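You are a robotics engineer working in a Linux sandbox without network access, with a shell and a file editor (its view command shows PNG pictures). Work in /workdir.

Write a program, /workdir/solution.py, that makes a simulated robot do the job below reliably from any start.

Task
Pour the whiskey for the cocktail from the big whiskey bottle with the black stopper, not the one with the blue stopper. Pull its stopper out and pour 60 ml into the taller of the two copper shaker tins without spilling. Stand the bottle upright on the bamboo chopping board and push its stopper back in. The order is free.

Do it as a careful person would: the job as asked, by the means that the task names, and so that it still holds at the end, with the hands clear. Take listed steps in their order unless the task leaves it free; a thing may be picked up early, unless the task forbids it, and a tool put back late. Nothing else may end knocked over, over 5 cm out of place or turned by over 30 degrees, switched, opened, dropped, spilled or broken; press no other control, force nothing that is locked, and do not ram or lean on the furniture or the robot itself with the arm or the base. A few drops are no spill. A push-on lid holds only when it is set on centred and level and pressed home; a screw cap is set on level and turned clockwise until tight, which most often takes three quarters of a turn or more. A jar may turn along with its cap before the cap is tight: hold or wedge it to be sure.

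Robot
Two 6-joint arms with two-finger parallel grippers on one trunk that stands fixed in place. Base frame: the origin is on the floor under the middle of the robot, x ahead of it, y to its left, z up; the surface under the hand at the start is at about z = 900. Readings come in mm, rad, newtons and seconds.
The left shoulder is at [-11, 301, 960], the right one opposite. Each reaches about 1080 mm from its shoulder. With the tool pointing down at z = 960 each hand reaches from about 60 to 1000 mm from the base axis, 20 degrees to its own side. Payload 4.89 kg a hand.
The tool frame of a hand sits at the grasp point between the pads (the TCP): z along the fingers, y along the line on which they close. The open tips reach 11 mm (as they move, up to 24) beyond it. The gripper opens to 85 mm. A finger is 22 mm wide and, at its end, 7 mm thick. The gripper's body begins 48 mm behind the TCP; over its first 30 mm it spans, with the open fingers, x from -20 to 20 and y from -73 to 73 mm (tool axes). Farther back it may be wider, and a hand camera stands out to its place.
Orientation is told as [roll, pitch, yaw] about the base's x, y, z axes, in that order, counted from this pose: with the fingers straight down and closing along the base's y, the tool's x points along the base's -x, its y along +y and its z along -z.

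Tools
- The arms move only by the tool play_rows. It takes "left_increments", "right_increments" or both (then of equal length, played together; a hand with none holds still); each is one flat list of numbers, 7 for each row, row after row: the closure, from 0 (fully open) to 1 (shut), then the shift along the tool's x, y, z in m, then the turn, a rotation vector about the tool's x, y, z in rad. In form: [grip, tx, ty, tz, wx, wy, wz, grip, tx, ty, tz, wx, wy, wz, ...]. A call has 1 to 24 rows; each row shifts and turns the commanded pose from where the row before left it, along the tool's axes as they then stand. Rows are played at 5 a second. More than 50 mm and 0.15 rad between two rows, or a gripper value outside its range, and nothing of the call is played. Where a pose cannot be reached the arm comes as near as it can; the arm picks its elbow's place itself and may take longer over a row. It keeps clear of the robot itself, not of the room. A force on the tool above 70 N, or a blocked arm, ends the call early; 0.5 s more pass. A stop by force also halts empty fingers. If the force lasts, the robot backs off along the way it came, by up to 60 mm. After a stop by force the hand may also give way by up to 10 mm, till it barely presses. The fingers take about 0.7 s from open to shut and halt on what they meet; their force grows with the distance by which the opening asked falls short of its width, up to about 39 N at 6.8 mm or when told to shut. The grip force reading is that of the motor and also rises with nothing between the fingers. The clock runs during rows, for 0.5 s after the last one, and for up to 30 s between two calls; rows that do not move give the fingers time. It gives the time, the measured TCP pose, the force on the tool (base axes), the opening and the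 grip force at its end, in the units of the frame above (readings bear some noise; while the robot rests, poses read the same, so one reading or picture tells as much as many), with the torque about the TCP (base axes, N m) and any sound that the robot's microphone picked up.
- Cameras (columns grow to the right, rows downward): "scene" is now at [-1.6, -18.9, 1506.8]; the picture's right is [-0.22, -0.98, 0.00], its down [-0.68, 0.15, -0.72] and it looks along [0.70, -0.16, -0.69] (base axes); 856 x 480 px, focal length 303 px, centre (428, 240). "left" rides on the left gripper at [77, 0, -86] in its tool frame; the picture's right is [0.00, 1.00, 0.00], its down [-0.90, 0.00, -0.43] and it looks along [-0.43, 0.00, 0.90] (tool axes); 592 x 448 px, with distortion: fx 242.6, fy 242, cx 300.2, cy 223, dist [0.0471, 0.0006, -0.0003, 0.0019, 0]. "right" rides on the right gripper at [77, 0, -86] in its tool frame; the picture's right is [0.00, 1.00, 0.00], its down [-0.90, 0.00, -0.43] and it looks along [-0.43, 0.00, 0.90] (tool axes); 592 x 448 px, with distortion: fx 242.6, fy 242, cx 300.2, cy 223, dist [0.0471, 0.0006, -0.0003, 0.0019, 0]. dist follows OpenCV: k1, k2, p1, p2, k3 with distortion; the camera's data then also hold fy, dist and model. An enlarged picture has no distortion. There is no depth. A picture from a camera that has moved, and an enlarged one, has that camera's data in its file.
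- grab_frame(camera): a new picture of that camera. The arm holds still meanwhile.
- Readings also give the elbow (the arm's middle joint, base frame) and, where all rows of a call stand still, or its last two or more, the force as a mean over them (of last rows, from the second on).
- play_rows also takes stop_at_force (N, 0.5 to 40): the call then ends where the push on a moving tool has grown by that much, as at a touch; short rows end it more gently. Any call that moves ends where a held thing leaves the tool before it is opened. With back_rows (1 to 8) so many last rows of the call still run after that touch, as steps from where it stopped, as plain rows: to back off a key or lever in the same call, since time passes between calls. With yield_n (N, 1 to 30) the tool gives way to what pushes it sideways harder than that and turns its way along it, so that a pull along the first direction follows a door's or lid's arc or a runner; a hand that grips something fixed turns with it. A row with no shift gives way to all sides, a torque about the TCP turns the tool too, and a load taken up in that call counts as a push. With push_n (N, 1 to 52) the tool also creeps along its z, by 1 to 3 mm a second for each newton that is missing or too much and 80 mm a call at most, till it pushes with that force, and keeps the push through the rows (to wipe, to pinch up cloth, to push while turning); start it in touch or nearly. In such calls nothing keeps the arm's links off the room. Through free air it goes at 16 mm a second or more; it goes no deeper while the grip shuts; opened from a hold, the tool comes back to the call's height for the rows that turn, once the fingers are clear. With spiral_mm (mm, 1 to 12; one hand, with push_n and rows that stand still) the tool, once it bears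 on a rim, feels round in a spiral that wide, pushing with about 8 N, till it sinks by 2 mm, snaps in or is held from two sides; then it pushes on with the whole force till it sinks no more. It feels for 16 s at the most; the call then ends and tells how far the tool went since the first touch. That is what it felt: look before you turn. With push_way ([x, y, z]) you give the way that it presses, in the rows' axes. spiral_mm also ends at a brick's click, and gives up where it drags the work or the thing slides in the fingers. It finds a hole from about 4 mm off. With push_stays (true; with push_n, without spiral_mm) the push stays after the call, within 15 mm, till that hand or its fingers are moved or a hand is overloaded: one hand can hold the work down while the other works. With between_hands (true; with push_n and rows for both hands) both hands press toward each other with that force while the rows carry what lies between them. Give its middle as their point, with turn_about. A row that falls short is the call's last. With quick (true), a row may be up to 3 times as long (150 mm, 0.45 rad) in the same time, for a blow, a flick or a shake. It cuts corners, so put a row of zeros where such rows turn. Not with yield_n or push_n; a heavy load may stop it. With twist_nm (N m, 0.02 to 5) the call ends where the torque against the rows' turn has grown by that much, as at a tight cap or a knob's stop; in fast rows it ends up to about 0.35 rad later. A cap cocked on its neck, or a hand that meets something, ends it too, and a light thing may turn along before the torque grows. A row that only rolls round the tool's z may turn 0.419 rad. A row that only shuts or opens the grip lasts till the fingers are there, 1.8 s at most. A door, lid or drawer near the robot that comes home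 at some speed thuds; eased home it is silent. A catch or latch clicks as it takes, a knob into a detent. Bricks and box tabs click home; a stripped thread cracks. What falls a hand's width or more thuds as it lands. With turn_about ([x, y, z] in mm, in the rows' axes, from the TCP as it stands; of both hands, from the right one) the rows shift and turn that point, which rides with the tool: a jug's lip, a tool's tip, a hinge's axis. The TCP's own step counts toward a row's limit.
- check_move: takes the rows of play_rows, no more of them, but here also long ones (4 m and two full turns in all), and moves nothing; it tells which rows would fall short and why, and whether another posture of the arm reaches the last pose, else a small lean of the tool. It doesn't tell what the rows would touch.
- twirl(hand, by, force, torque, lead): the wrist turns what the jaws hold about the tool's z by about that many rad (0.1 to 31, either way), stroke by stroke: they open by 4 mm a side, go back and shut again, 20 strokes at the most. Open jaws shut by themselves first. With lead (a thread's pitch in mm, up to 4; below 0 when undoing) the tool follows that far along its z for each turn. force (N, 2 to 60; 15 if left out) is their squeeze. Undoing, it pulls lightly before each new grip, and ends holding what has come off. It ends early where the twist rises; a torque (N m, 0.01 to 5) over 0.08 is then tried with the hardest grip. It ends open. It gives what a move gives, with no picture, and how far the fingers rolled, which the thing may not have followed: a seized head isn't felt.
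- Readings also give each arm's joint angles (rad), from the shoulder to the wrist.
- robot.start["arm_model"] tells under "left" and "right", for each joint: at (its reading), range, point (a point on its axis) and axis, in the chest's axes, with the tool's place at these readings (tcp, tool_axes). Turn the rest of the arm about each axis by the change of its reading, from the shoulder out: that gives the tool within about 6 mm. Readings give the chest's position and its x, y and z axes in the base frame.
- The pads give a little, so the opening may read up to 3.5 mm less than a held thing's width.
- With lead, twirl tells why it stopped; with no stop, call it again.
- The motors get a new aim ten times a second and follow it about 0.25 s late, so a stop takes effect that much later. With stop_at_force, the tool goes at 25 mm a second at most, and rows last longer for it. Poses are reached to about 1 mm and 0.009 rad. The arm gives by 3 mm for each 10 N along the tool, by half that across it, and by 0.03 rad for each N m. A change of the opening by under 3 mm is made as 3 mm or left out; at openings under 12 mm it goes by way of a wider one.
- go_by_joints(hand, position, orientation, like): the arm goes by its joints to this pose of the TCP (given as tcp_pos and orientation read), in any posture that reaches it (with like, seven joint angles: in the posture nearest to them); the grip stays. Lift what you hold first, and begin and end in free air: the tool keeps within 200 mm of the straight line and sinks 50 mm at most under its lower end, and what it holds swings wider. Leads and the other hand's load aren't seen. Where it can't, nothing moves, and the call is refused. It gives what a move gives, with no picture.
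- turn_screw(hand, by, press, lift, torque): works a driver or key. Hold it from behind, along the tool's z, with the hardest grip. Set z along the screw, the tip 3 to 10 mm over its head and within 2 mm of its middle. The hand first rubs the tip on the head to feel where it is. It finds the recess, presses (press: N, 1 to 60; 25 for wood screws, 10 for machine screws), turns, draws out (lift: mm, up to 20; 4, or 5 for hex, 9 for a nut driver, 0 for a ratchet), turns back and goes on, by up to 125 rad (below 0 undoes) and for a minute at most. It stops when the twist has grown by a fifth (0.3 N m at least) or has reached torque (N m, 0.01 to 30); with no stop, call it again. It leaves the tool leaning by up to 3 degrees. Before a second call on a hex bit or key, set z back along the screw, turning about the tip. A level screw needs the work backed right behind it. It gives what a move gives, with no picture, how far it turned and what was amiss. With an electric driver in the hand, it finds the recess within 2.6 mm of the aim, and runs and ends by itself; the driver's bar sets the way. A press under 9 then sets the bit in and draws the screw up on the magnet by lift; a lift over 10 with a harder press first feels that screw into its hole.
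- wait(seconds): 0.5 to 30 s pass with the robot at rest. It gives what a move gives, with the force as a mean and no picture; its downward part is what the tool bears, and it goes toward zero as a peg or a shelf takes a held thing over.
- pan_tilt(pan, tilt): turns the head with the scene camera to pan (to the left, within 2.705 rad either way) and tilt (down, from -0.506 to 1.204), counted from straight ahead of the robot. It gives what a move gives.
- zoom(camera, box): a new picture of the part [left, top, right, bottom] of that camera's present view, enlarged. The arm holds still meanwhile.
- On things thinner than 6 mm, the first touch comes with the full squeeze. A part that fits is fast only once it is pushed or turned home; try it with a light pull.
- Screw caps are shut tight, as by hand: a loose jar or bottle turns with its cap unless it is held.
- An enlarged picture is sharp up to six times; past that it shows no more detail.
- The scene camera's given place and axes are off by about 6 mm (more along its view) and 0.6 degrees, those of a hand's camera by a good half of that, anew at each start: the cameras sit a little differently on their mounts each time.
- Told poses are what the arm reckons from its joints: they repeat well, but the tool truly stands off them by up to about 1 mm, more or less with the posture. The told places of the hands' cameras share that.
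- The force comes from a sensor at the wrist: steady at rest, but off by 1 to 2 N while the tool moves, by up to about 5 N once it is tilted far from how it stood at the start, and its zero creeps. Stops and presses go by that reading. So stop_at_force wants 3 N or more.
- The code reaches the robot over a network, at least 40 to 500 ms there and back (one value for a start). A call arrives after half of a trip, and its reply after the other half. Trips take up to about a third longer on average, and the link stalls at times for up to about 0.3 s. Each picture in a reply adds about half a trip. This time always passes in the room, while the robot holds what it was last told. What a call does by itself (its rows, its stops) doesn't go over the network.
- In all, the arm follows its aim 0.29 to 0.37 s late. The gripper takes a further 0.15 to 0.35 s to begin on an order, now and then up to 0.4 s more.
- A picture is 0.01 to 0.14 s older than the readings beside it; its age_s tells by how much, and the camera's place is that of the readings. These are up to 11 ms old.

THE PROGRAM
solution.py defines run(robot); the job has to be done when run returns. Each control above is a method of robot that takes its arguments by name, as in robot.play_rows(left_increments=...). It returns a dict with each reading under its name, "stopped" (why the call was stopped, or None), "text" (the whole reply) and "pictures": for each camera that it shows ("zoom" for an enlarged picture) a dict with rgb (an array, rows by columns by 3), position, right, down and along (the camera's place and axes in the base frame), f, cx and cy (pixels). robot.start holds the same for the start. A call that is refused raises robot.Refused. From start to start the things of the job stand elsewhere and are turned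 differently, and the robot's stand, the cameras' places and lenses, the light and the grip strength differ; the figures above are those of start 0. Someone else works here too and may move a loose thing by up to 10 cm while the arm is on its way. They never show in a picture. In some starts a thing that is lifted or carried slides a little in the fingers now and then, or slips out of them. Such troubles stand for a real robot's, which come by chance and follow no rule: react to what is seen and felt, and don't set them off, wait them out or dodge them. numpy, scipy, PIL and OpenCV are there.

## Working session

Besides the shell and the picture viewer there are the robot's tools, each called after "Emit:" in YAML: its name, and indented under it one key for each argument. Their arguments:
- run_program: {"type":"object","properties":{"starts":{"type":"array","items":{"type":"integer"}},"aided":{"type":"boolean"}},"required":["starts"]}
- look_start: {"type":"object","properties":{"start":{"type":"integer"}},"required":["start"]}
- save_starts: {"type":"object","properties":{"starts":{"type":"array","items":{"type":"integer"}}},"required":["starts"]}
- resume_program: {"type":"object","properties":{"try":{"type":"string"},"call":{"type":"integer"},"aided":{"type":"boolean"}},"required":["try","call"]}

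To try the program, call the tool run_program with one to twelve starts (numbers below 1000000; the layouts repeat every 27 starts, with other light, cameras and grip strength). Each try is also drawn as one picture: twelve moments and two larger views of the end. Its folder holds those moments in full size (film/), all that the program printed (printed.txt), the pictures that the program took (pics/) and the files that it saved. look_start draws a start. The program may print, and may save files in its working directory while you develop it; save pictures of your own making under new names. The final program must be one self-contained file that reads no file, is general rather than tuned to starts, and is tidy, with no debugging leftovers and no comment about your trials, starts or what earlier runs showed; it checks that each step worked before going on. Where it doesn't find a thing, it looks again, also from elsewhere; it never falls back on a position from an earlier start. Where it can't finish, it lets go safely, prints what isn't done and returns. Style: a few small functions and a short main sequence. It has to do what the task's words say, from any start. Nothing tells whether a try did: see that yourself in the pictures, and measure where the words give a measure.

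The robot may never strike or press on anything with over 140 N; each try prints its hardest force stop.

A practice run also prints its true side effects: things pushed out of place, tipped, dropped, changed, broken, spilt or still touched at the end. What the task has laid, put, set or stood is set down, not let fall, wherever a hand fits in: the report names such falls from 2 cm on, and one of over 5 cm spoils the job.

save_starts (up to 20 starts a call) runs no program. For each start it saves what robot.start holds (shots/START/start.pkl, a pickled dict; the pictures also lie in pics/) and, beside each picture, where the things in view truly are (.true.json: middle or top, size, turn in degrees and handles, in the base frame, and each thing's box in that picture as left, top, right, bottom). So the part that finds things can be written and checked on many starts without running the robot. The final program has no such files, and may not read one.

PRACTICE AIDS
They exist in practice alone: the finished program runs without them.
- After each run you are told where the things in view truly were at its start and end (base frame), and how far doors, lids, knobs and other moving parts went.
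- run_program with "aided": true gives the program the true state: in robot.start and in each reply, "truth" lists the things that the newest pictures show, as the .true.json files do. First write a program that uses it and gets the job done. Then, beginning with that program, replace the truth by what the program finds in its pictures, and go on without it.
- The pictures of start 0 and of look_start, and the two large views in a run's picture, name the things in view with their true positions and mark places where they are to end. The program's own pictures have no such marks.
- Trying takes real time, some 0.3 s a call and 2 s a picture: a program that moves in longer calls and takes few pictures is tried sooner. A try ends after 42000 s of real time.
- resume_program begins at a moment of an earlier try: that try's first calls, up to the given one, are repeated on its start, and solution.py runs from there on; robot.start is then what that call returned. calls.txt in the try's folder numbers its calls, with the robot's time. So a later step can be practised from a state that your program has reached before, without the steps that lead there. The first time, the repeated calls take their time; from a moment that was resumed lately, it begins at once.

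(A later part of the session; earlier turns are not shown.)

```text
truly, at the end (base frame, mm): rye whiskey bottle middle [506.0, 50.0, 1048.0], turned -45.0 degrees; large copper shaker tin middle [477.0, -166.0, 988.0], turned -29.0 degrees; chopping board top [578.0, 142.0, 918.0], turned 88.0 degrees; cork stopper middle [507.0, 50.0, 1320.0], turned -45.0 degrees; bamboo chopping board middle [578.0, 142.0, 909.0], turned 88.0 degrees; half-lifted orange peel middle [618.0, 163.0, 968.0], turned 90.0 degrees; part-peeled orange middle [591.0, 187.0, 955.0], turned 90.0 degrees; torn orange end middle [532.0, -67.0, 917.0], turned 90.0 degrees; orange peel middle [651.0, 151.0, 923.0]; bitters cap middle [620.0, -146.0, 1062.0], turned 112.0 degrees; bitters bottle middle [620.0, -146.0, 984.0], turned 112.0 degrees; wheat whiskey bottle middle [804.0, -209.0, 1029.0], turned 142.0 degrees; cork stopper middle [804.0, -209.0, 1158.0], turned 142.0 degrees; gilt glass mug middle [636.0, -344.0, 946.0], turned 18.0 degrees
truly, parts that move: syrup pump slides from 0 (shut) to 13 (open) mm: -0 at the start, -0 to -0 on the way, -0 at the end
-------------------------------------------------------------------------------------------------------------------------------------------------------------------------------------------------------------------------------------------------------------------------------------------------------------------------------------------------------------------------------------------------------------------------------------------------------------------------------------------------------------------------------------------------------------------------------------------------------------------------------------------------------------------------------------------------------------------------------------------------------------------------------------------------------------------------------------------------------------------------------------------------------------------------------------------------------------------------------------------------------------------------------------------------------------------------------------------------------------------------------------------------------------------------------------------------------------------------------------------------------------------------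------------------------------------------------------------------------------------------------------------------------------------------------------------------------------------------------------------------------------------------------------------------------------------------------------------------------------------------------------------------------------------------------------------------------------------------------------------------------------------------------------------------------------------------------------------------------------------------------------------------------------------------------------------------------------------------------------------------------------------------------------------------------------------------------------------------------------------------------------------------------------------------------------------------------------------------------------------------------------------------------------------------------------------------------------------------------------------------------------------------------------
poured 0.0 ([506.0, 50.0, 1048.0], -45.0, 0) {'name': 'cork stopper', 'centre': [507.0, 50.0, 1320.0], 'size': [35.0, 35.0, 32.0], 'yaw': -45.0, 'tilt': 1, 'foot_top_z': [1303.0, 1336.0]}

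start 7: the program ran to its end; ended at 98 s after 60 calls; force stops 0; side effects: whiskey rye is still touched; whiskey rye/cap is still touched; picture: runs/011_start7/film.png
truly, at the start (base frame, mm): rye whiskey bottle middle [801.0, -79.0, 1029.0], turned -166.0 degrees; large copper shaker tin middle [446.0, -289.0, 988.0], turned 166.0 degrees; chopping board top [528.0, 142.0, 918.0], turned 88.0 degrees; bitters cap middle [570.0, -146.0, 1062.0], turned 112.0 degrees; half-lifted orange peel middle [568.0, 163.0, 968.0], turned 90.0 degrees; part-peeled orange middle [541.0, 187.0, 955.0], turned 90.0 degrees; bitters bottle middle [570.0, -146.0, 984.0], turned 112.0 degrees; torn orange end middle [482.0, -67.0, 917.0], turned 90.0 degrees
truly, at the end (base frame, mm): rye whiskey bottle middle [488.0, 65.0, 1048.0], turned 140.0 degrees; large copper shaker tin middle [446.0, -289.0, 988.0], turned 166.0 degrees; chopping board top [528.0, 142.0, 918.0], turned 88.0 degrees; cork stopper middle [488.0, 65.0, 1317.0], turned 140.0 degrees; half-lifted orange peel middle [568.0, 163.0, 968.0], turned 90.0 degrees; bamboo chopping board middle [528.0, 142.0, 909.0], turned 88.0 degrees; part-peeled orange middle [541.0, 187.0, 955.0], turned 90.0 degrees; orange peel middle [601.0, 152.0, 923.0]; torn orange end middle [482.0, -67.0, 917.0], turned 90.0 degrees; bitters cap middle [570.0, -146.0, 1062.0], turned 112.0 degrees; bitters bottle middle [570.0, -146.0, 984.0], turned 112.0 degrees; wheat whiskey bottle middle [754.0, -209.0, 1029.0], turned 142.0 degrees; cork stopper middle [754.0, -209.0, 1158.0], turned 142.0 degrees; gilt glass mug middle [586.0, -344.0, 946.0], turned 18.0 degrees
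truly, parts that move: syrup pump slides from 0 (shut) to 13 (open) mm: -0 at the start, -0 to -0 on the way, -0 at the end
-------------------------------------------------------------------------------------------------------------------------------------------------------------------------------------------------------------------------------------------------------------------------------------------------------------------------------------------------------------------------------------------------------------------------------------------------------------------------------------------------------------------------------------------------------------------------------------------------------------------------------------------------------------------------------------------------------------------------------------------------------------------------------------------------------------------------------------------------------------------------------------------------------------------------------------------------------------------------------------------------------------------------------------------------------------------------------------------------------------------------------------------------------------------------------------------------------------------------------------------------------------------------------------------------------------------------------------------------------------------------------------------------------------------------------------------------------------------------------------------------------------------------------------------------------------------------------------------------------------------------------------------------------------------------------------------------------------------------------------------------------------------------------------------------------------------------------------------------------------------------------------------------------------------------------------------------------------------------------------------------------------------------------------------------------------------------------------------------------------------------------------------------------------------------------------------------------------------------------------------------------------------------------------------------------------------------------------------------------------------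------------------------------------
poured 0.0 ([488.0, 65.0, 1048.0], 140.0, 0) {'name': 'cork stopper', 'centre': [488.0, 65.0, 1317.0], 'size': [35.0, 35.0, 32.0], 'yaw': 140.0, 'tilt': 0, 'foot_top_z': [1301.0, 1333.0]}

start 8: the program ran to its end; ended at 193 s after 99 calls; force stops 0; side effects: none; picture: runs/011_start8/film.png
truly, at the start (base frame, mm): rye whiskey bottle middle [650.0, -139.0, 1029.0], turned 129.0 degrees; large copper shaker tin middle [447.0, -226.0, 988.0], turned 90.0 degrees; chopping board top [528.0, 142.0, 918.0], turned 88.0 degrees; half-lifted orange peel middle [568.0, 163.0, 968.0], turned 90.0 degrees; part-peeled orange middle [541.0, 187.0, 955.0], turned 90.0 degrees; bitters cap middle [570.0, -146.0, 1062.0], turned 112.0 degrees; cork stopper middle [650.0, -139.0, 1158.0], turned 129.0 degrees; bamboo chopping board middle [528.0, 142.0, 909.0], turned 88.0 degrees; torn orange end middle [482.0, -67.0, 917.0], turned 90.0 degrees; orange peel middle [601.0, 151.0, 923.0]
truly, at the end (base frame, mm): rye whiskey bottle middle [487.0, 45.0, 1047.0], turned 134.0 degrees; large copper shaker tin middle [447.0, -226.0, 988.0], turned 90.0 degrees; chopping board top [528.0, 142.0, 918.0], turned 88.0 degrees; cork stopper middle [487.0, 45.0, 1176.0], turned 134.0 degrees; part-peeled orange middle [541.0, 187.0, 955.0], turned 90.0 degrees; half-lifted orange peel middle [568.0, 163.0, 968.0], turned 90.0 degrees; bamboo chopping board middle [528.0, 142.0, 909.0], turned 88.0 degrees; orange peel middle [601.0, 152.0, 923.0]; torn orange end middle [482.0, -67.0, 917.0], turned 90.0 degrees; bitters cap middle [570.0, -146.0, 1062.0], turned 112.0 degrees; bitters bottle middle [570.0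, -146.0, 984.0], turned 112.0 degrees; cork stopper middle [754.0, -209.0, 1158.0], turned 142.0 degrees
truly, parts that move: syrup pump slides from 0 (shut) to 13 (open) mm: -0 at the start, -0 to -0 on the way, -0 at the end
---------------------------------------------------------------------------------------------------------------------------------------------------------------------------------------------------------------------------------------------------------------------------------------------------------------------------------------------------------------------------------------------------------------------------------------------------------------------------------------------------------------------------------------------------------------------------------------------------------------------------------------------------------------------------------------------------------------------------------------------------------------------------------------------------------------------------------------------------------------------------------------------------------------------------------------------------------------------------------------------------------------------------------------------------------------------------------------------------------------------------------------------------------------------------------------------------------------------------------------------------------------------------------------------------------------------------------------------------------------------------------------------------------------------------------------------------------------------------------------------------------------------------------------------------------------------------------------------------------------------------------------------------------------------------------------------------------------------------------------------------------------------------------------------------------------------------------------------------------------------------------------------------------------------------------------------------------------------------------------------------------------------------------------------------------------------------------------------------------------------------------------------------------------------------------------------------------------------------------------------------------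----------------------------------------------------------------------------------------------------------------------------------------------
poured 0.3 ([487.0, 45.0, 1047.0], 134.0, 0) {'name': 'cork stopper', 'centre': [487.0, 45.0, 1176.0], 'size': [35.0, 35.0, 32.0], 'yaw': 134.0, 'tilt': 0, 'foot_top_z': [1160.0, 1192.0]}

start 9: the program ran to its end; ended at 96 s after 57 calls; force stops 0; side effects: whiskey rye is still touched; whiskey rye/cap is still touched; picture: runs/011_start9/film.png
truly, at the start (base frame, mm): rye whiskey bottle middle [776.0, 48.0, 1029.0], turned 55.0 degrees; large copper shaker tin middle [431.0, -141.0, 988.0], turned -22.0 degrees; chopping board top [528.0, 193.0, 918.0], turned 88.0 degrees; bitters cap middle [570.0, -95.0, 1062.0], turned 112.0 degrees; bitters bottle middle [570.0, -95.0, 984.0], turned 112.0 degrees; half-lifted orange peel middle [568.0, 213.0, 968.0], turned 90.0 degrees; part-peeled orange middle [541.0, 237.0, 955.0], turned 90.0 degrees; torn orange end middle [482.0, -17.0, 917.0], turned 90.0 degrees; cork stopper middle [754.0, -158.0, 1158.0], turned 142.0 degrees; bamboo chopping board middle [528.0, 193.0, 909.0], turned 88.0 degrees; gilt glass mug middle [587.0, -294.0, 946.0], turned 18.0 degrees; gilt rocks glass middle [435.0, -400.0, 946.0], turned 110.0 degrees
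truly, at the end (base frame, mm): rye whiskey bottle middle [437.0, 89.0, 1048.0], turned 90.0 degrees; large copper shaker tin middle [431.0, -141.0, 988.0], turned -22.0 degrees; chopping board top [528.0, 193.0, 918.0], turned 88.0 degrees; cork stopper middle [436.0, 88.0, 1333.0], turned 90.0 degrees; bamboo chopping board middle [528.0, 193.0, 909.0], turned 88.0 degrees; torn orange end middle [482.0, -17.0, 917.0], turned 90.0 degrees; half-lifted orange peel middle [568.0, 213.0, 968.0], turned 90.0 degrees; part-peeled orange middle [541.0, 237.0, 955.0], turned 90.0 degrees; orange peel middle [601.0, 202.0, 923.0]; bitters cap middle [570.0, -95.0, 1062.0], turned 112.0 degrees; bitters bottle middle [570.0, -95.0, 984.0], turned 112.0 degrees; wheat whiskey bottle middle [754.0, -158.0, 1029.0], turned 142.0 degrees; cork stopper middle [754.0, -158.0, 1158.0], turned 142.0 degrees; gilt glass mug middle [587.0, -294.0, 946.0], turned 18.0 degrees
-------------------------------------------------------------------------------------------------------------------------------------------------------------------------------------------------------------------------------------------------------------------------------------------------------------------------------------------------------------------------------------------------------------------------------------------------------------------------------------------------------------------------------------------------------------------------------------------------------------------------------------------------------------------------------------------------------------------------------------------------------------------------------------------------------------------------------------------------------------------------------------------------------------------------------------------------------------------------------------------------------------------------------------------------------------------------------------------------------------------------------------------------------------------------------------------------------------------------------------------------------------------------------------------------------------------------------------------------------------------------------------------------------------------------------------------------------------------------------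--------------------------------------------------------------------------------------------------------------------------------------------------------------------------------------------------------------------------------------------------------------------------------------------------------------------------------------------------------------------------------------------------------------------------------------------------------------------------------------------------------------------------------------------------------------------------------------------------------------------------------------------------------------------------------------------------------------------------------------------------------------------------------------------------------------------------------------------------------------------------------------------------------------------------
poured 0.0 ([437.0, 89.0, 1047.0], 90.0, 0) {'name': 'cork stopper', 'centre': [436.0, 88.0, 1333.0], 'size': [35.0, 35.0, 32.0], 'yaw': 90.0, 'tilt': 0, 'foot_top_z': [1316.0, 1349.0]}

start 10: the program ran to its end; ended at 133 s after 78 calls; force stops 0; side effects: none; picture: runs/011_start10/film.png
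truly, at the start (base frame, mm): rye whiskey bottle middle [846.0, -5.0, 1029.0], turned 66.0 degrees; large copper shaker tin middle [459.0, -274.0, 988.0], turned -137.0 degrees; chopping board top [578.0, 142.0, 918.0], turned 88.0 degrees; bitters cap middle [620.0, -146.0, 1062.0], turned 112.0 degrees; bitters bottle middle [620.0, -146.0, 984.0], turned 112.0 degrees; torn orange end middle [532.0, -67.0, 917.0], turned 90.0 degrees; part-peeled orange middle [591.0, 187.0, 955.0], turned 90.0 degrees; half-lifted orange peel middle [618.0, 163.0, 968.0], turned 90.0 degrees
truly, at the end (base frame, mm): rye whiskey bottle middle [480.0, 103.0, 1047.0], turned 103.0 degrees; large copper shaker tin middle [459.0, -274.0, 988.0], turned -137.0 degrees; chopping board top [578.0, 142.0, 918.0], turned 88.0 degrees; cork stopper middle [480.0, 103.0, 1176.0], turned 103.0 degrees; part-peeled orange middle [591.0, 187.0, 955.0], turned 90.0 degrees; half-lifted orange peel middle [618.0, 163.0, 968.0], turned 90.0 degrees; small copper shaker tin middle [475.0, -565.0, 964.0], turned 90.0 degrees; tall copper jigger middle [600.0, -515.0, 961.0], turned 90.0 degrees; black muddler middle [590.0, -625.0, 1004.0], turned 90.0 degrees; bamboo chopping board middle [578.0, 142.0, 909.0], turned 88.0 degrees
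truly, parts that move: syrup pump slides from 0 (shut) to 13 (open) mm: -0 at the start, -0 to -0 on the way, -0 at the end
-------------------------------------------------------------------------------------------------------------------------------------------------------------------------------------------------------------------------------------------------------------------------------------------------------------------------------------------------------------------------------------------------------------------------------------------------------------------------------------------------------------------------------------------------------------------------------------------------------------------------------------------------------------------------------------------------------------------------------------------------------------------------------------------------------------------------------------------------------------------------------------------------------------------------------------------------------------------------------------------------------------------------------------------------------------------------------------------------------------------------------------------------------------------------------------------------------------------------------------------------------------------------------------------------------------------------------------------------------------------------------------------------------------------------------------------------------------------------------------------------------------------------------------------------------------------------------------------------------------------------------------------------------------------------------------------------------------------------------------------------------------------------------------------------------------------------------------------------------------------------------------------------------------------------------------------------------------------------------------------------------------------------------------------------------------------------------------------------------------------------------------------------------------------------------------------------------------------------------------------------------------------------------------------------------------------------------------------------------------------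----------------------------------
poured 0.0 ([480.0, 103.0, 1047.0], 103.0, 0) {'name': 'cork stopper', 'centre': [480.0, 103.0, 1176.0], 'size': [35.0, 35.0, 32.0], 'yaw': 103.0, 'tilt': 0, 'foot_top_z': [1160.0, 1192.0]}

start 11: the program ran to its end; ended at 219 s after 101 calls; force stops 0; side effects: none; picture: runs/011_start11/film.png
truly, at the start (base frame, mm): rye whiskey bottle middle [838.0, -49.0, 1029.0], turned -107.0 degrees; large copper shaker tin middle [493.0, -171.0, 988.0], turned -64.0 degrees; chopping board top [578.0, 142.0, 918.0], turned 88.0 degrees; bitters cap middle [620.0, -146.0, 1062.0], turned 112.0 degrees; part-peeled orange middle [591.0, 187.0, 955.0], turned 90.0 degrees; half-lifted orange peel middle [618.0, 163.0, 968.0], turned 90.0 degrees; bitters bottle middle [620.0, -146.0, 984.0], turned 112.0 degrees; torn orange end middle [532.0, -67.0, 917.0], turned 90.0 degrees; bamboo chopping board middle [578.0, 142.0, 909.0], turned 88.0 degrees
truly, at the end (base frame, mm): rye whiskey bottle middle [480.0, 45.0, 1047.0], turned -70.0 degrees; large copper shaker tin middle [493.0, -171.0, 988.0], turned -64.0 degrees; chopping board top [578.0, 142.0, 918.0], turned 88.0 degrees; cork stopper middle [480.0, 51.0, 1186.0], turned -84.0 degrees; part-peeled orange middle [591.0, 187.0, 955.0], turned 90.0 degrees; half-lifted orange peel middle [618.0, 163.0, 968.0], turned 90.0 degrees; bamboo chopping board middle [578.0, 142.0, 909.0], turned 88.0 degrees; orange peel middle [651.0, 151.0, 923.0]; torn orange end middle [532.0, -67.0, 917.0], turned 90.0 degrees; bitters cap middle [620.0, -146.0, 1062.0], turned 112.0 degrees; bitters bottle middle [620.0, -146.0, 984.0], turned 112.0 degrees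; cork stopper middle [804.0, -209.0, 1158.0], turned 142.0 degrees
truly, parts that move: syrup pump slides from 0 (shut) to 13 (open) mm: -0 at the start, -0 to -0 on the way, -0 at the end
-----------------------------------------------------------------------------------------------------------------------------------------------------------------------------------------------------------------------------------------------------------------------------------------------------------------------------------------------------------------------------------------------------------------------------------------------------------------------------------------------------------------------------------------------------------------------------------------------------------------------------------------------------------------------------------------------------------------------------------------------------------------------------------------------------------------------------------------------------------------------------------------------------------------------------------------------------------------------------------------------------------------------------------------------------------------------------------------------------------------------------------------------------------------------------------------------------------------------------------------------------------------------------------------------------------------------------------------------------------------------------------------------------------------------------------------------------------------------------------------------------------------------------------------------------------------------------------------------------------------------------------------------------------------------------------------------------------------------------------------------------------------------------------------------------------------------------------------------------------------------------------------------------------------------------------------------------------------------------------------------------------------------------------------------------------------------------------------------------------------------------------------------------------------------------------------------------------------------------------------------------------------------------------------------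-------------------------------------------------------------------------------------------------------
poured 0.3 ([480.0, 45.0, 1047.0], -70.0, 0) {'name': 'cork stopper', 'centre': [480.0, 51.0, 1186.0], 'size': [35.0, 35.0, 32.0], 'yaw': -84.0, 'tilt': 36, 'foot_top_z': [1162.0, 1210.0]}

start 17: the program ran to its end; ended at 97 s after 63 calls; force stops 0; side effects: whiskey rye is still touched; whiskey rye/cap is still touched; picture: runs/011_start17/film.png
truly, at the start (base frame, mm): rye whiskey bottle middle [939.0, -155.0, 1029.0], turned 131.0 degrees; large copper shaker tin middle [490.0, -234.0, 988.0], turned 159.0 degrees; chopping board top [578.0, 142.0, 918.0], turned 88.0 degrees; bitters cap middle [620.0, -146.0, 1062.0], turned 112.0 degrees; bitters bottle middle [620.0, -146.0, 984.0], turned 112.0 degrees; part-peeled orange middle [591.0, 187.0, 955.0], turned 90.0 degrees; half-lifted orange peel middle [618.0, 163.0, 968.0], turned 90.0 degrees; cork stopper middle [804.0, -209.0, 1158.0], turned 142.0 degrees; gilt rocks glass middle [485.0, -450.0, 946.0], turned 110.0 degrees; torn orange end middle [532.0, -67.0, 917.0], turned 90.0 degrees; gilt glass mug middle [636.0, -344.0, 946.0], turned 18.0 degrees; bamboo chopping board middle [578.0, 142.0, 909.0], turned 88.0 degrees
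truly, at the end (base frame, mm): rye whiskey bottle middle [514.0, 51.0, 1048.0], turned 129.0 degrees; large copper shaker tin middle [490.0, -234.0, 988.0], turned 159.0 degrees; chopping board top [578.0, 142.0, 918.0], turned 88.0 degrees; cork stopper middle [515.0, 51.0, 1312.0], turned 129.0 degrees; bamboo chopping board middle [578.0, 142.0, 909.0], turned 88.0 degrees; half-lifted orange peel middle [618.0, 163.0, 968.0], turned 90.0 degrees; part-peeled orange middle [591.0, 187.0, 955.0], turned 90.0 degrees; torn orange end middle [532.0, -67.0, 917.0], turned 90.0 degrees; orange peel middle [651.0, 151.0, 923.0]; bitters cap middle [620.0, -146.0, 1062.0], turned 112.0 degrees; bitters bottle middle [620.0, -146.0, 984.0], turned 112.0 degrees; wheat whiskey bottle middle [804.0, -209.0, 1029.0], turned 142.0 degrees; cork stopper middle [804.0, -209.0, 1158.0], turned 142.0 degrees
truly, parts that move: syrup pump slides from 0 (shut) to 13 (open) mm: -0 at the start, -0 to -0 on the way, -0 at the end
-----------------------------------------------------------------------------------------------------------------------------------------------------------------------------------------------------------------------------------------------------------------------------------------------------------------------------------------------------------------------------------------------------------------------------------------------------------------------------------------------------------------------------------------------------------------------------------------------------------------------------------------------------------------------------------------------------------------------------------------------------------------------------------------------------------------------------------------------------------------------------------------------------------------------------------------------------------------------------------------------------------------------------------------------------------------------------------------------------------------------------------------------------------------------------------------------------------------------------------------------------------------------------------------------------------------------------------------------------------------------------------------------------------------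--------------------------------------------------------------------------------------------------------------------------------------------------------------------------------------------------------------------------------------------------------------------------------------------------------------------------------------------------------------------------------------------------------------------------------------------------------------------------------------------------------------------------------------------------------------------------------------------------------------------------------------------------------------------------------------------------------------------------------------------------------------------------------------------------------------------------------------------------------------------------------------------------------------------------------------------------------------------------------------
poured 0.0 ([514.0, 51.0, 1048.0], 129.0, 0) {'name': 'cork stopper', 'centre': [515.0, 51.0, 1312.0], 'size': [35.0, 35.0, 32.0], 'yaw': 129.0, 'tilt': 0, 'foot_top_z': [1295.0, 1328.0]}
```

```bash
cd /workdir; for s in 1 3 5 6 7 9 17 10; do echo == $s; grep -E "Trouble|reach|stopped" runs/011_start$s/printed.txt | grep -v "as much as" | cut -c1-260 | head -6; done; echo; echo == 11; grep -v -- '-----' runs/011_start11/printed.txt | cut -c1-200
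```

```text
== 1
   #29 t=46.9 play_rows {} left [470.8, 3.6, 1564.5] F [-0.9, -0.5, -10.0] gap 29.6 {'left hand out of reach, approached as far as the arm can': 'row 9 (row 9: joint 3 at its end (1 is at the shoulder); short by 2.0 mm and 0.087 rad)'}
Trouble: the tall shaker tin is not to be seen
   #59 t=103.3 play_rows {} right [489.3, 57.7, 1341.4] F [0.1, -0.4, -0.3] gap 34.8 {'right hand out of reach, approached as far as the arm can': 'row 2 (row 2: joint 3 at its end (1 is at the shoulder); short by 8.0 mm and 0.0 rad)'}
    raise Trouble("the tall shaker tin is not to be seen")
<run_path>.Trouble: the tall shaker tin is not to be seen
== 3
   #29 t=39.9 play_rows {} left [471.3, 3.9, 1564.0] F [-1.2, 2.1, -11.1] gap 28.5 {'left hand out of reach, approached as far as the arm can': 'row 9 (row 9: joint 3 at its end (1 is at the shoulder); short by 1.0 mm and 0.087 rad)'}
   #55 t=85.9 play_rows {} right [486.5, 63.3, 1339.1] F [0.5, 0.4, 0.3] gap 34.8 {'right hand out of reach, approached as far as the arm can': 'row 2 (row 2: joint 3 at its end (1 is at the shoulder); short by 16.0 mm and 0.0 rad)'}
Trouble: the right hand did not get through (out of reach)
   #56 t=86.8 play_rows {} right [485.8, 62.4, 1341.3] F [0.2, 0.5, -0.1] gap 34.8 {'right hand out of reach, approached as far as the arm can': 'row 1 (row 1: joint 3 at its end (1 is at the shoulder); short by 6.0 mm and 0.0 rad)'}
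    raise Trouble(f"the {self.side} hand did not get through ({stopped or 'out of reach'})")
<run_path>.Trouble: the right hand did not get through (out of reach)
== 5
   #29 t=44.5 play_rows {} left [470.7, 4.0, 1564.3] F [0.2, -0.3, -14.2] gap 29.6 {'left hand out of reach, approached as far as the arm can': 'row 9 (row 9: joint 3 at its end (1 is at the shoulder); short by 1.0 mm and 0.087 rad)'}
   #55 t=96.6 play_rows {} right [487.8, 54.3, 1343.3] F [0.3, -0.1, -0.1] gap 34.8 {'right hand out of reach, approached as far as the arm can': 'row 2 (row 2: joint 3 at its end (1 is at the shoulder); short by 11.0 mm and 0.0 rad)'}
Trouble: the right hand did not get through (out of reach)
   #56 t=97.6 play_rows {} right [486.9, 53.3, 1346.6] F [-0.1, 0.1, -0.6] gap 34.8 {'right hand out of reach, approached as far as the arm can': 'row 1 (row 1: joint 3 at its end (1 is at the shoulder); short by 6.0 mm and 0.0 rad)'}
    raise Trouble(f"the {self.side} hand did not get through ({stopped or 'out of reach'})")
<run_path>.Trouble: the right hand did not get through (out of reach)
== 6
   #30 t=47.5 play_rows {} left [470.8, 3.5, 1563.2] F [-0.6, 1.8, -11.3] gap 28.8 {'left hand out of reach, approached as far as the arm can': 'row 9 (row 9: joint 3 at its end (1 is at the shoulder); short by 2.0 mm and 0.087 rad)'}
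   #60 t=105.7 play_rows {} right [505.3, 51.6, 1336.6] F [0.5, 0.5, -0.8] gap 34.8 {'right hand out of reach, approached as far as the arm can': 'row 2 (row 2: joint 3 at its end (1 is at the shoulder); short by 19.0 mm and 0.0 rad)'}
Trouble: the right hand did not get through (out of reach)
   #61 t=106.8 play_rows {} right [505.5, 50.6, 1338.5] F [0.2, 0.0, -0.8] gap 34.8 {'right hand out of reach, approached as far as the arm can': 'row 1 (row 1: joint 3 at its end (1 is at the shoulder); short by 6.0 mm and 0.0 rad)'}
    raise Trouble(f"the {self.side} hand did not get through ({stopped or 'out of reach'})")
<run_path>.Trouble: the right hand did not get through (out of reach)
== 7
   #29 t=43.5 play_rows {} left [470.8, 3.0, 1563.9] F [-1.9, -0.4, -10.0] gap 29.6 {'left hand out of reach, approached as far as the arm can': 'row 9 (row 9: joint 3 at its end (1 is at the shoulder); short by 1.0 mm and 0.087 rad)'}
Trouble: the tall shaker tin is not to be seen
   #59 t=98.1 play_rows {} right [492.3, 61.7, 1337.6] F [0.4, 0.3, -0.6] gap 34.8 {'right hand out of reach, approached as far as the arm can': 'row 2 (row 2: joint 3 at its end (1 is at the shoulder); short by 13.0 mm and 0.0 rad)'}
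    raise Trouble("the tall shaker tin is not to be seen")
<run_path>.Trouble: the tall shaker tin is not to be seen
== 9
   #29 t=41.7 play_rows {} left [472.4, 3.2, 1563.9] F [-0.1, 0.2, -11.9] gap 29.6 {'left hand out of reach, approached as far as the arm can': 'row 9 (row 9: joint 3 at its end (1 is at the shoulder); short by 2.0 mm and 0.087 rad)'}
   #55 t=94.7 play_rows {} right [436.6, 88.2, 1350.9] F [-0.4, -0.3, -0.4] gap 34.8 {'right hand out of reach, approached as far as the arm can': 'row 2 (row 2: joint 3 at its end (1 is at the shoulder); short by 5.0 mm and 0.0 rad)'}
Trouble: the right hand did not get through (out of reach)
   #56 t=95.7 play_rows {} right [436.4, 87.7, 1351.9] F [-0.1, 0.2, -0.4] gap 34.8 {'right hand out of reach, approached as far as the arm can': 'row 1 (row 1: joint 3 at its end (1 is at the shoulder); short by 6.0 mm and 0.0 rad)'}
    raise Trouble(f"the {self.side} hand did not get through ({stopped or 'out of reach'})")
<run_path>.Trouble: the right hand did not get through (out of reach)
== 17
   #32 t=44.1 play_rows {} left [469.9, 4.3, 1564.9] F [0.9, -0.5, -11.9] gap 29.6 {'left hand out of reach, approached as far as the arm can': 'row 9 (row 9: joint 3 at its end (1 is at the shoulder); short by 1.0 mm and 0.087 rad)'}
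Trouble: the tall shaker tin is not to be seen
   #62 t=96.4 play_rows {} right [506.9, 58.1, 1331.6] F [0.0, -0.2, 0.3] gap 34.4 {'right hand out of reach, approached as far as the arm can': 'row 2 (row 2: joint 3 at its end (1 is at the shoulder); short by 18.0 mm and 0.0 rad)'}
    raise Trouble("the tall shaker tin is not to be seen")
<run_path>.Trouble: the tall shaker tin is not to be seen
== 10
   #29 t=46.5 play_rows {} left [471.9, 3.7, 1563.4] F [1.7, -1.1, -9.0] gap 29.2 {'left hand out of reach, approached as far as the arm can': 'row 9 (row 9: joint 3 at its end (1 is at the shoulder); short by 1.0 mm and 0.087 rad)'}
Trouble: the bottle has been moved
   #54 t=94.4 play_rows {} left [359.7, 275.9, 1270.4] F [-1.6, -0.5, 0.7] gap 70.5 {'left hand out of reach, approached as far as the arm can': "row 11 (row 11: the arm would meet the robot's body; short by 5.0 mm and 0.052 rad)"}
Trouble: the left hand did not get through (out of reach)
   #58 t=100.1 play_rows {} left [358.3, 275.8, 1270.5] F [-1.3, -0.5, 0.7] gap 85.2 {'left hand out of reach, approached as far as the arm can': "row 1 (row 1: the arm would meet the robot's body; short by 5.0 mm and 0.0 rad)"}
   #64 t=110.8 play_rows {} left [360.1, 274.2, 1270.7] F [-1.3, -0.3, 0.3] gap 70.5 {'left hand out of reach, approached as far as the arm can': "row 11 (row 11: the arm would meet the robot's body; short by 4.0 mm and 0.035 rad)"}

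== 11
survey #1-5 t=7.6 ('err', array([-48.,  -7.]), [array([ 765., -209.,  900.]), array([ 590., -146.,  900.])])
sight_bottle #7-9 t=14.4 (52.3, 'err', array([ 4.2, -4.4]), ([838.0, -49.0, 1029.0], -107.0, 0))
plan_neck_grip #9-10 t=14.4 (-45, 30)
sight_bottle #11-13 t=17.7 (2.5, 'err', array([ 2.3, -2.8]), ([838.0, -49.0, 1029.0], -107.0, 0))
sight_bottle #14-16 t=20.8 (1.9, 'err', array([ 1.1, -1.2]), ([838.0, -49.0, 1029.0], -107.0, 0))
   #18 t=26.3 play_rows {'stop_at_force': 6} left [837.0, -48.7, 1134.7] F [2.2, 0.7, -1.5] gap 70.3 {}
   shut left 29.6 [ 2.7  1.1 -1.1]
   #22 t=35.7 play_rows {} left [836.5, -47.4, 1436.7] F [1.8, 0.4, -11.9] gap 29.6 {'left hand out of reach, approached as far as the arm can': 'row 14 (row 14: joint 3 at its end (1 is at the should
lift_by_neck #5-22 t=35.7 (array([  1.8,   0.4, -11.9]), 29.6)
   #26 t=41.9 in left [ 54.7  -0.7 -95. ] tilt 1 yaw -85.0 gap 29.6
      outline [-61.2  47.6] 108.8
   #28 t=46.3 in left [ 54.5  -0.1 -95.7] tilt 1 yaw -130.0 gap 29.6
      outline [-58.   48.9] 106.9
   #29 t=49.4 play_rows {} left [471.7, 1.9, 1564.2] F [0.7, 1.9, -14.0] gap 29.6 {'left hand out of reach, approached as far as the arm can': 'row 9 (row 9: joint 3 at its end (1 is at the shoulder);
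   #30 t=49.4 in left [ 54.   -1.  -94.9] tilt 1 yaw -165.0 gap 29.6
      outline [-44.   33.2] 77.2
measure_turn #22-30 t=49.4 (-56.0, 'true', -70.0, 'F', array([  0.7,   1.9, -14. ]))
choose_place #30-33 t=51.6 (array([488.,  42., 918.]), -70, -14.0)
   #37 t=65.7 play_rows {'stop_at_force': 5} left [482.6, 42.9, 1161.5] F [2.0, -0.1, -7.3] gap 29.2 {'stopped': 'stopped in row 13 (left hand): the force on the tool changed by as much as ', 'heard':
set_down #34-39 t=69.7 
sight_bottle #41-43 t=74.6 (9.6, 'err', array([-1.3, -0.4]), ([480.0, 45.0, 1047.0], -82.0, 0))
   #45 t=82.8 play_rows {'stop_at_force': 5} left [472.3, 65.3, 1022.4] F [1.6, 1.0, -3.1] gap 85.3 {}
   shut left 59.2 [-0.   3.2 -2.5]
take_body #1-46 t=85.3 (59.2, array([-0. ,  3.2, -2.5]))
   #47 t=85.3 in left [14.  -1.5 31.6] tilt 0 yaw -78.0 gap 59.2
   #49 t=93.7 play_rows {'stop_at_force': 6} right [479.5, 44.6, 1193.3] F [-0.3, 0.4, 0.3] gap 85.3 {}
   shut right 34.4 [-0.  -0.1  0.4]
   #51 t=100.1 play_rows {} right [479.1, 44.7, 1237.9] F [0.2, 0.2, -0.4] gap 34.4 {'heard': 'pop'}
draw_stopper #1-52 t=102.0 (array([  0.3,   0.3, 275.5]), 34.4)
   #56 t=108.6 in left [14.9 -1.8 31.9] tilt 0 yaw -76.0 gap 59.2
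   #56 t=108.6 in right [17.3  1.4  8.1] tilt 5 yaw -9.0 gap 34.4
watch_tin #55-56 t=108.6 (20.0, 'err', array([-1.,  0.]))
   #63 t=121.4 in left [15.1 -0.8 32.3] tilt 1 yaw -96.0 gap 58.4
   #63 t=121.4 in right [18.3  1.4  9.1] tilt 5 yaw -9.0 gap 34.4
      outline [-61.5  45.6] 107.1
read_bottle #58-63 t=121.4 ('ullage', 109.16, 'seen-nominal', array([-0.8, -8.2, -8.6]), 'tilt', -0.3, 'F', array([  0.9,   2. , -14.1]))
pour_once start 83.41 beyond 3.0 poured 0.0
   #65 t=125.6 in left [17.5 -0.7 32.9] tilt 49 yaw -92.0 gap 57.1
   #65 t=125.6 in right [18.3  1.4  9.1] tilt 5 yaw -9.0 gap 34.4
watch_tin #64-65 t=125.6 (0.0, 'err', array([-1.,  0.]))
   #67 t=129.3 in left [17.  -0.6 33.1] tilt 67 yaw -95.0 gap 57.1
   #67 t=129.3 in right [18.3  1.4  9.1] tilt 5 yaw -9.0 gap 34.4
watch_tin #66-67 t=129.3 (1.0, 'err', array([-1.,  1.]))
   #74 t=145.4 in left [17.1 -0.4 32.1] tilt 0 yaw -92.0 gap 57.1
   #74 t=145.4 in right [18.3  1.4  9.1] tilt 5 yaw -9.0 gap 34.4
      outline [-64.5  42.8] 107.3
read_bottle #69-74 t=145.4 ('ullage', 109.23, 'seen-nominal', array([  0.2, -11.2,  -8.6]), 'tilt', -0.39, 'F', array([  1. ,   2.2, -14.6]))
   #78 t=157.9 play_rows {'stop_at_force': 5} left [472.8, 66.5, 1031.7] F [2.2, 0.9, -11.9] gap 56.7 {'stopped': 'stopped in row 13 (left hand): the force on the tool changed by as much as ', 'heard'
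set_down #75-80 t=161.6 
   #82 t=163.7 in right [18.3  1.4  9.1] tilt 5 yaw -9.0 gap 34.4
   #83 t=163.7 in right [18.3  1.4  9.1] tilt 5 yaw -9.0 gap 34.4
sight_bottle #81-83 t=163.7 (2.1, 'err', array([-0.4, -0.6]), ([481.0, 46.0, 1048.0], -69.0, 0))
   #85 t=171.0 play_rows {'stop_at_force': 5} left [472.1, 66.3, 1022.5] F [2.0, 1.2, -3.4] gap 85.3 {}
   shut left 57.1 [ 3.2  2.7 -3. ]
take_body #80-86 t=173.7 (57.1, array([ 3.2,  2.7, -3. ]))
   #87 t=173.7 in left [11.9  0.2 31.4] tilt 1 yaw -69.0 gap 57.1
   #87 t=173.7 in right [18.3  1.4  9.1] tilt 5 yaw -9.0 gap 34.4
   #90 t=182.3 play_rows {'stop_at_force': 5} right [482.0, 45.2, 1211.1] F [0.4, 0.7, -0.2] gap 34.4 {'stopped': 'stopped in row 8 (right hand): the force on the tool changed by as much as ', 'heard'
   #91 t=199.7 play_rows {'push_n': 20, 'spiral_mm': 6} right [477.3, 51.0, 1210.5] F [0.2, 4.5, 10.0] gap 34.4 {'the right tool went since the first touch': [-4.7, 5.8, -0.5]}
   #92 t=202.2 play_rows {'push_n': 20} right [477.3, 51.1, 1210.3] F [-2.0, 2.6, 20.6] gap 34.4 {}
   #93 t=204.7 play_rows {'push_n': 35} right [477.2, 51.5, 1209.9] F [-1.6, 3.6, 36.1] gap 34.4 {}
   #94 t=207.2 play_rows {'push_n': 50} right [477.6, 51.7, 1194.0] F [2.9, 4.7, 38.0] gap 34.0 {}
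sight_bottle #99-101 t=217.8 (1.8, 'err', array([-1. , -0.3]), ([480.0, 45.0, 1047.0], -70.0, 0))
push_stopper #80-101 t=217.8 
poured 0.3 ([480.0, 45.0, 1047.0], -70.0, 0) {'name': 'cork stopper', 'centre': [480.0, 51.0, 1186.0], 'size': [35.0, 35.0, 32.0], 'yaw': -84.0, 'tilt': 36, 'foot_top_z': [1162.0, 1210.0]}
```

```bash
cd /workdir && ls runs/011_start11/pics | grep png | tr '\n' ' '; grep -v -- '-----' runs/011_start10/printed.txt | cut -c1-200 | head -40; for s in 0 1 3 4 5 6 7 8 9 17; do echo == $s;  grep -E " in (left|right)|measure_turn|shut|read_b" runs/011_start$s/printed.txt | cut -c1-110 | awk '!/in right/ || !seen++' | head -12; done; cat kin.py
```

```text
000_left.png 000_right.png 000_scene.png 005_scene.png 006_zoom.png 010_left.png 011_zoom.png 014_left.png 015_zoom.png 018_left.png 019_zoom.png 030_scene.png 032_zoom.png 035_zoom.png 037_zoom.png 040_scene.png 054_left.png 055_zoom.png 061_left.png 070_scene.png 072_right.png 079_scene.png 081_zoom.png 083_right.png 086_right.png 092_scene.png 094_zoom.png 104_left.png 105_zoom.png 110_left.png 126_left.png 127_zoom.png survey #1-5 t=7.3 ('err', array([-6.,  6.]), [array([ 800., -200.,  900.]), array([ 610., -137.,  900.])])
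sight_bottle #7-9 t=13.9 (16.3, 'err', array([ 3.5, -7.3]), ([846.0, -5.0, 1029.0], 66.0, 0))
plan_neck_grip #9-10 t=13.9 (-45, 30)
sight_bottle #11-13 t=16.9 (1.1, 'err', array([ 2.5, -6.7]), ([846.0, -5.0, 1029.0], 66.0, 0))
sight_bottle #14-16 t=19.9 (1.3, 'err', array([ 1.8, -5.6]), ([846.0, -5.0, 1029.0], 66.0, 0))
   #18 t=25.3 play_rows {'stop_at_force': 6} left [845.6, -8.3, 1134.2] F [-2.3, -0.6, 0.5] gap 70.5 {}
   shut left 29.2 [-1.3  0.4  0.7]
lift_by_neck #5-22 t=33.8 (array([-2.5, -1. , -9.3]), 29.2)
   #26 t=39.9 in left [  50.1   -0.1 -102.1] tilt 2 yaw 91.0 gap 29.2
      outline [-48.1  61.6] 109.7
   #28 t=43.4 in left [  50.3    0.1 -101.2] tilt 1 yaw 46.0 gap 29.2
      outline [-40.   64.1] 104.1
   #29 t=46.5 play_rows {} left [471.9, 3.7, 1563.4] F [1.7, -1.1, -9.0] gap 29.2 {'left hand out of reach, approached as far as the arm can': 'row 9 (row 9: joint 3 at its end (1 is at the shoulder);
   #30 t=46.5 in left [  49.6   -1.3 -101.1] tilt 1 yaw 11.0 gap 29.2
      outline [-23.5  47.3] 70.8
measure_turn #22-30 t=46.5 (-78.0, 'true', -74.0, 'F', array([ 1.7, -1.1, -9. ]))
choose_place #30-33 t=48.6 (array([488.,  60., 918.]), -90, -12.0)
   #37 t=62.8 play_rows {'stop_at_force': 5} left [484.6, 61.2, 1162.0] F [-4.1, -0.7, -7.0] gap 29.2 {'stopped': 'stopped in row 13 (left hand): the force on the tool changed by as much as ', 'heard'
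set_down #34-39 t=66.7 
sight_bottle #41-43 t=72.4 (41.7, 'err', array([-3.8, -3. ]), ([480.0, 103.0, 1047.0], 103.0, 0))
Trouble: the bottle has been moved
survey #47-52 t=88.7 ('err', array([15.,  9.]), [array([ 800., -200.,  900.]), array([ 610., -137.,  900.])])
   #54 t=94.4 play_rows {} left [359.7, 275.9, 1270.4] F [-1.6, -0.5, 0.7] gap 70.5 {'left hand out of reach, approached as far as the arm can': "row 11 (row 11: the arm would meet the robot's body; s
Trouble: the left hand did not get through (out of reach)
   #58 t=100.1 play_rows {} left [358.3, 275.8, 1270.5] F [-1.3, -0.5, 0.7] gap 85.2 {'left hand out of reach, approached as far as the arm can': "row 1 (row 1: the arm would meet the robot's body; sh
survey #58-62 t=104.8 ('err', array([15.,  9.]), [array([ 800., -200.,  900.]), array([ 610., -137.,  900.])])
   #64 t=110.8 play_rows {} left [360.1, 274.2, 1270.7] F [-1.3, -0.3, 0.3] gap 70.5 {'left hand out of reach, approached as far as the arm can': "row 11 (row 11: the arm would meet the robot's body; 
Trouble: the left hand did not get through (out of reach)
   #68 t=116.3 play_rows {} left [360.0, 275.4, 1271.7] F [-1.9, -1.0, -0.1] gap 85.2 {'left hand out of reach, approached as far as the arm can': "row 1 (row 1: the arm would meet the robot's body; s
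survey #68-72 t=121.0 ('err', array([15.,  9.]), [array([ 800., -200.,  900.]), array([ 610., -137.,  900.])])
   #74 t=126.7 play_rows {} left [359.6, 274.7, 1270.4] F [-1.9, -0.6, 0.4] gap 70.5 {'left hand out of reach, approached as far as the arm can': "row 11 (row 11: the arm would meet the robot's body; 
Trouble: the left hand did not get through (out of reach)
   #78 t=132.5 play_rows {} left [358.4, 275.1, 1271.3] F [-1.9, -0.6, 0.6] gap 85.2 {'left hand out of reach, approached as far as the arm can': "row 1 (row 1: the arm would meet the robot's body; sh
poured 0.0 ([480.0, 103.0, 1047.0], 103.0, 0) {'name': 'cork stopper', 'centre': [480.0, 103.0, 1176.0], 'size': [35.0, 35.0, 32.0], 'yaw': 103.0, 'tilt': 0, 'foot_top_z': [1160.0, 1192.0]}
== 0
   shut left 28.8 [-1.2  1.7  2.7]
   #26 t=34.4 in left [ 54.1  -0.5 -89.8] tilt 0 yaw -176.0 gap 28.8
   #28 t=37.5 in left [ 53.8  -0.3 -90.4] tilt 0 yaw 139.0 gap 28.8
   #30 t=40.3 in left [ 53.9  -0.2 -90.5] tilt 0 yaw 104.0 gap 28.8
measure_turn #22-30 t=40.3 (24.0, 'true', 19.0, 'F', array([ 0.3,  2.3, -8. ]))
   shut left 56.7 [-1.7  0.5  2.5]
   #47 t=69.7 in left [ 9.5  0.  30. ] tilt 0 yaw 134.0 gap 56.7
   shut right 34.7 [-0.4  0.3 -0.5]
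   #56 t=91.3 in left [ 9.5  0.  30. ] tilt 0 yaw 134.0 gap 56.7
   #56 t=91.3 in right [18.8  0.5 -2. ] tilt 1 yaw 179.0 gap 34.7
   #63 t=102.2 in left [ 9.6  0.1 29.6] tilt 0 yaw 89.0 gap 56.7
read_bottle #58-63 t=102.2 ('ullage', 116.81, 'seen-nominal', array([ 0.4,  7.9, -6.1]), 'tilt', 0.21, 'F', ar
== 1
   shut left 29.6 [-2.3  0.4  0.7]
   #26 t=40.2 in left [ 58.4   0.4 -87.3] tilt 0 yaw -166.0 gap 29.6
   #28 t=43.7 in left [ 58.    0.7 -87.9] tilt 0 yaw 149.0 gap 29.6
   #30 t=46.9 in left [ 57.3  -0.2 -88.8] tilt 0 yaw 114.0 gap 29.6
measure_turn #22-30 t=46.9 (33.0, 'true', 29.0, 'F', array([ -0.9,  -0.5, -10. ]))
   shut left 56.8 [-0.6 -1.4  1.9]
   #47 t=79.1 in left [ 9.2  0.1 30.6] tilt 0 yaw 135.0 gap 56.8
   shut right 34.8 [ 0.2 -0.1  0.6]
== 3
   shut left 28.8 [-0.7  1.9  1.2]
   #26 t=34.1 in left [ 57.5  -0.3 -88.7] tilt 0 yaw 179.0 gap 28.5
   #28 t=37.1 in left [ 57.8  -0.1 -88.2] tilt 0 yaw 134.0 gap 28.5
   #30 t=39.9 in left [ 60.8  -0.5 -94.3] tilt 1 yaw 98.0 gap 28.5
measure_turn #22-30 t=39.9 (22.0, 'true', 13.0, 'F', array([ -1.2,   2.1, -11.1]))
   shut left 57.5 [1.8 1.9 3.2]
   #47 t=67.7 in left [15.4 -1.4 31.5] tilt 0 yaw 131.0 gap 57.5
   shut right 34.8 [-0.1 -0.7  1. ]
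== 4
   shut left 29.3 [3.6 3.  2.7]
   #26 t=36.8 in left [ 54.1   0.6 -91.8] tilt 0 yaw -153.0 gap 29.3
   #28 t=40.0 in left [ 53.2   1.2 -92.1] tilt 0 yaw 162.0 gap 29.3
   #30 t=43.0 in left [ 52.6  -0.  -92.4] tilt 1 yaw 127.0 gap 29.3
measure_turn #22-30 t=43.0 (47.0, 'true', 42.0, 'F', array([  1.5,   0.9, -10.5]))
   shut left 57.2 [3.3 5.3 2.9]
   #47 t=73.7 in left [11.1 -0.7 30.4] tilt 1 yaw 135.0 gap 57.2
   shut right 34.8 [-0.   0.2  0.7]
   #56 t=96.2 in left [11.8 -1.4 30.6] tilt 0 yaw 135.0 gap 57.2
   #56 t=96.2 in right [18.7  0.4 -0.4] tilt 1 yaw 180.0 gap 34.8
   #63 t=107.8 in left [14.9 -0.  23.4] tilt 2 yaw 90.0 gap 56.8
read_bottle #58-63 t=107.8 ('ullage', 82.47, 'seen-nominal', array([-0.8, -4.4, -7.6]), 'tilt', 1.56, 'F', arr
== 5
   shut left 29.6 [-0.2 -3.8 -3.5]
   #26 t=38.0 in left [ 56.6   0.4 -88.5] tilt 0 yaw -158.0 gap 29.6
   #28 t=41.4 in left [ 55.6   0.2 -89.3] tilt 0 yaw 157.0 gap 29.6
   #30 t=44.5 in left [ 56.1  -0.3 -90.4] tilt 0 yaw 122.0 gap 29.6
measure_turn #22-30 t=44.5 (42.0, 'true', 37.0, 'F', array([  0.2,  -0.3, -14.2]))
   shut left 56.8 [-1.  -3.4 -4. ]
   #47 t=76.3 in left [13.4  0.3 32.1] tilt 0 yaw 135.0 gap 56.8
   shut right 34.8 [-0.2  0.5 -0. ]
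== 6
   shut left 28.8 [-1.3  3.  -0.7]
   #27 t=40.8 in left [ 57.7   0.  -88.9] tilt 0 yaw -7.0 gap 28.8
   #29 t=44.3 in left [ 57.4   0.5 -89.1] tilt 0 yaw -52.0 gap 28.8
   #31 t=47.5 in left [ 57.   -0.1 -88.6] tilt 0 yaw -87.0 gap 28.8
measure_turn #23-31 t=47.5 (13.0, 'true', 8.0, 'F', array([ -0.6,   1.8, -11.3]))
   shut left 57.1 [-2.   3.2  0.2]
   #48 t=80.3 in left [14.4 -0.5 32.5] tilt 0 yaw -45.0 gap 57.1
   shut right 34.8 [-1.2 -0.2 -0.1]
== 7
   shut left 29.6 [-0.9 -0.7  0.2]
   #26 t=37.3 in left [ 53.7   0.2 -97. ] tilt 0 yaw -144.0 gap 29.6
   #28 t=40.6 in left [ 53.9  -0.7 -96.8] tilt 0 yaw 172.0 gap 29.6
   #30 t=43.5 in left [ 54.2  -0.1 -96.8] tilt 0 yaw 136.0 gap 29.6
measure_turn #22-30 t=43.5 (56.0, 'true', 51.0, 'F', array([ -1.9,  -0.4, -10. ]))
   shut left 57.2 [-0.9 -1.9  0.7]
   #47 t=74.7 in left [ 7.9 -0.3 30.1] tilt 0 yaw 140.0 gap 57.2
   shut right 34.8 [ 0.  -0.2 -0.1]
== 8
   shut left 28.7 [-1.9  1.   0.8]
   #26 t=35.8 in left [ 53.6   0.4 -89.4] tilt 0 yaw -176.0 gap 28.7
   #28 t=39.0 in left [ 53.1   0.9 -89.7] tilt 0 yaw 139.0 gap 28.7
   #30 t=41.8 in left [ 52.7  -0.2 -89.6] tilt 1 yaw 104.0 gap 28.7
measure_turn #22-30 t=41.8 (25.0, 'true', 19.0, 'F', array([-0.1,  0.9, -9.9]))
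   shut left 57.1 [-3.9 -0.8  2.2]
   #47 t=71.8 in left [ 9.2  0.9 30.1] tilt 0 yaw 134.0 gap 57.1
   shut right 34.6 [-0.   0.5  0.6]
   #56 t=93.9 in left [ 8.6  0.2 29.8] tilt 0 yaw 134.0 gap 57.1
   #56 t=93.9 in right [16.9  0.  -2.6] tilt 1 yaw 179.0 gap 34.6
   #63 t=105.2 in left [ 9.2  0.6 29.6] tilt 0 yaw 89.0 gap 56.8
read_bottle #58-63 t=105.2 ('ullage', 106.75, 'seen-nominal', array([ 0.4, -1.6,  2.1]), 'tilt', 0.04, 'F', ar
== 9
   shut left 29.6 [-0.6  0.  -0.3]
   #26 t=35.8 in left [ 52.3  -0.7 -90.9] tilt 0 yaw 79.0 gap 29.6
   #28 t=38.9 in left [ 52.7  -0.7 -91.5] tilt 0 yaw 34.0 gap 29.6
   #30 t=41.7 in left [ 52.4  -1.8 -90.9] tilt 0 yaw -1.0 gap 29.6
measure_turn #22-30 t=41.7 (-75.0, 'true', -86.0, 'F', array([ -0.1,   0.2, -11.9]))
   shut left 58.8 [-0.1  1.  -1. ]
   #47 t=75.5 in left [11.6 -1.  31.3] tilt 0 yaw 89.0 gap 58.8
   shut right 34.8 [-0.2 -0.3 -0. ]
== 17
   shut left 29.6 [ 0.7 -0.7 -0.9]
   #29 t=38.0 in left [ 63.9  -0.5 -86.5] tilt 0 yaw 156.0 gap 29.6
   #31 t=41.1 in left [ 64.1  -0.3 -87. ] tilt 0 yaw 111.0 gap 29.6
   #33 t=44.1 in left [ 63.9   0.4 -86.6] tilt 0 yaw 76.0 gap 29.6
measure_turn #25-33 t=44.1 (2.0, 'true', -9.0, 'F', array([  0.9,  -0.5, -11.9]))
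   shut left 57.6 [ 2.7  0.3 -1. ]
   #50 t=73.7 in left [21.8 -1.9 35.1] tilt 0 yaw 129.0 gap 57.6
   shut right 34.4 [-0.4 -0.9  1.6]
import numpy as np, pickle, json
from scipy.spatial.transform import Rotation as Rot
from scipy.optimize import least_squares
def load(s): return pickle.load(open(f'/workdir/shots/{s}/start.pkl','rb'))
IDX=[0,1,3,4,5,6]
class Arm:
    def __init__(s,st,h):
        m=st['arm_model'][h]; s.at=np.array(m['at'])[IDX]; s.rng=np.array(m['range'])[IDX]
        s.pt=np.array(m['point'])[IDX]+st['chest position']; s.ax=np.array(m['axis'])[IDX]
        s.tcp=np.array(m['tcp'])+st['chest position']; s.R=np.array(m['tool_axes']).T
    def fk(s,q):
        R=np.eye(3);t=np.zeros(3);P=[];A=[]
        for p,a,d in zip(s.pt,s.ax,q-s.at):
            P.append(R@p+t);A.append(R@a)
            r=Rot.from_rotvec(a*d).as_matrix()
            t=t+R@(p-r@p);R=R@r
        return R@s.tcp+t,R@s.R,np.array(P),np.array(A)
    def ik(s,p,R,q=None):
        q=s.at.copy() if q is None else q.copy()
        for i in range(100):
            pp,RR,P,A=s.fk(q)
            e=np.r_[(p-pp)/300,Rot.from_matrix(R@RR.T).as_rotvec()]
            if np.abs(e).max()<1e-4: return q
            J=np.r_[np.cross(A,pp-P).T/300,A.T]
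            dq=np.linalg.solve(J.T@J+1e-4*np.eye(6),J.T@e)
            q=np.clip(q+dq*min(1,0.3/np.abs(dq).max()),s.rng[:,0],s.rng[:,1])
        return None
def aim(az,pitch,roll=0):
    return Rot.from_euler('ZYZ',[az,pitch-90,0],degrees=True).as_matrix()@np.diag([-1.,1,-1])@Rot.from_euler('z',roll,degrees=True).as_matrix()
if __name__=='__main__':
    np.set_printoptions(precision=2,suppress=True,linewidth=200)
    st=load(0); L=Arm(st,'left'); Rr=Arm(st,'right')
    print(aim(0,0))
    for nm,p,az,pi in [('side',(460,20,1020),-45,20),('side',(460,20,1020),-45,25),('side',(460,20,1020),-20,25),('side',(460,20,1020),-70,25),('side',(600,20,1020),-45,25),('pour',(380,-165,1100),-60,110),('pour',(380,-165,1100),-60,120),('pour',(450,-145,1100),-90,110),('neck17',(939,-155,1133),-35,15),('neck17',(939,-155,1133),-45,15),('neck17',(939,-155,1133),-55,10),('neck',(650,-189,1133),-50,30),('neck',(863,-157,1133),-40,30)]:
        q=L.ik(np.array(p,float),aim(az,pi))
        print(nm,p,az,pi,q)
        if q is not None: print('    ',L.fk(q)[2][2:].round(0).tolist())
```

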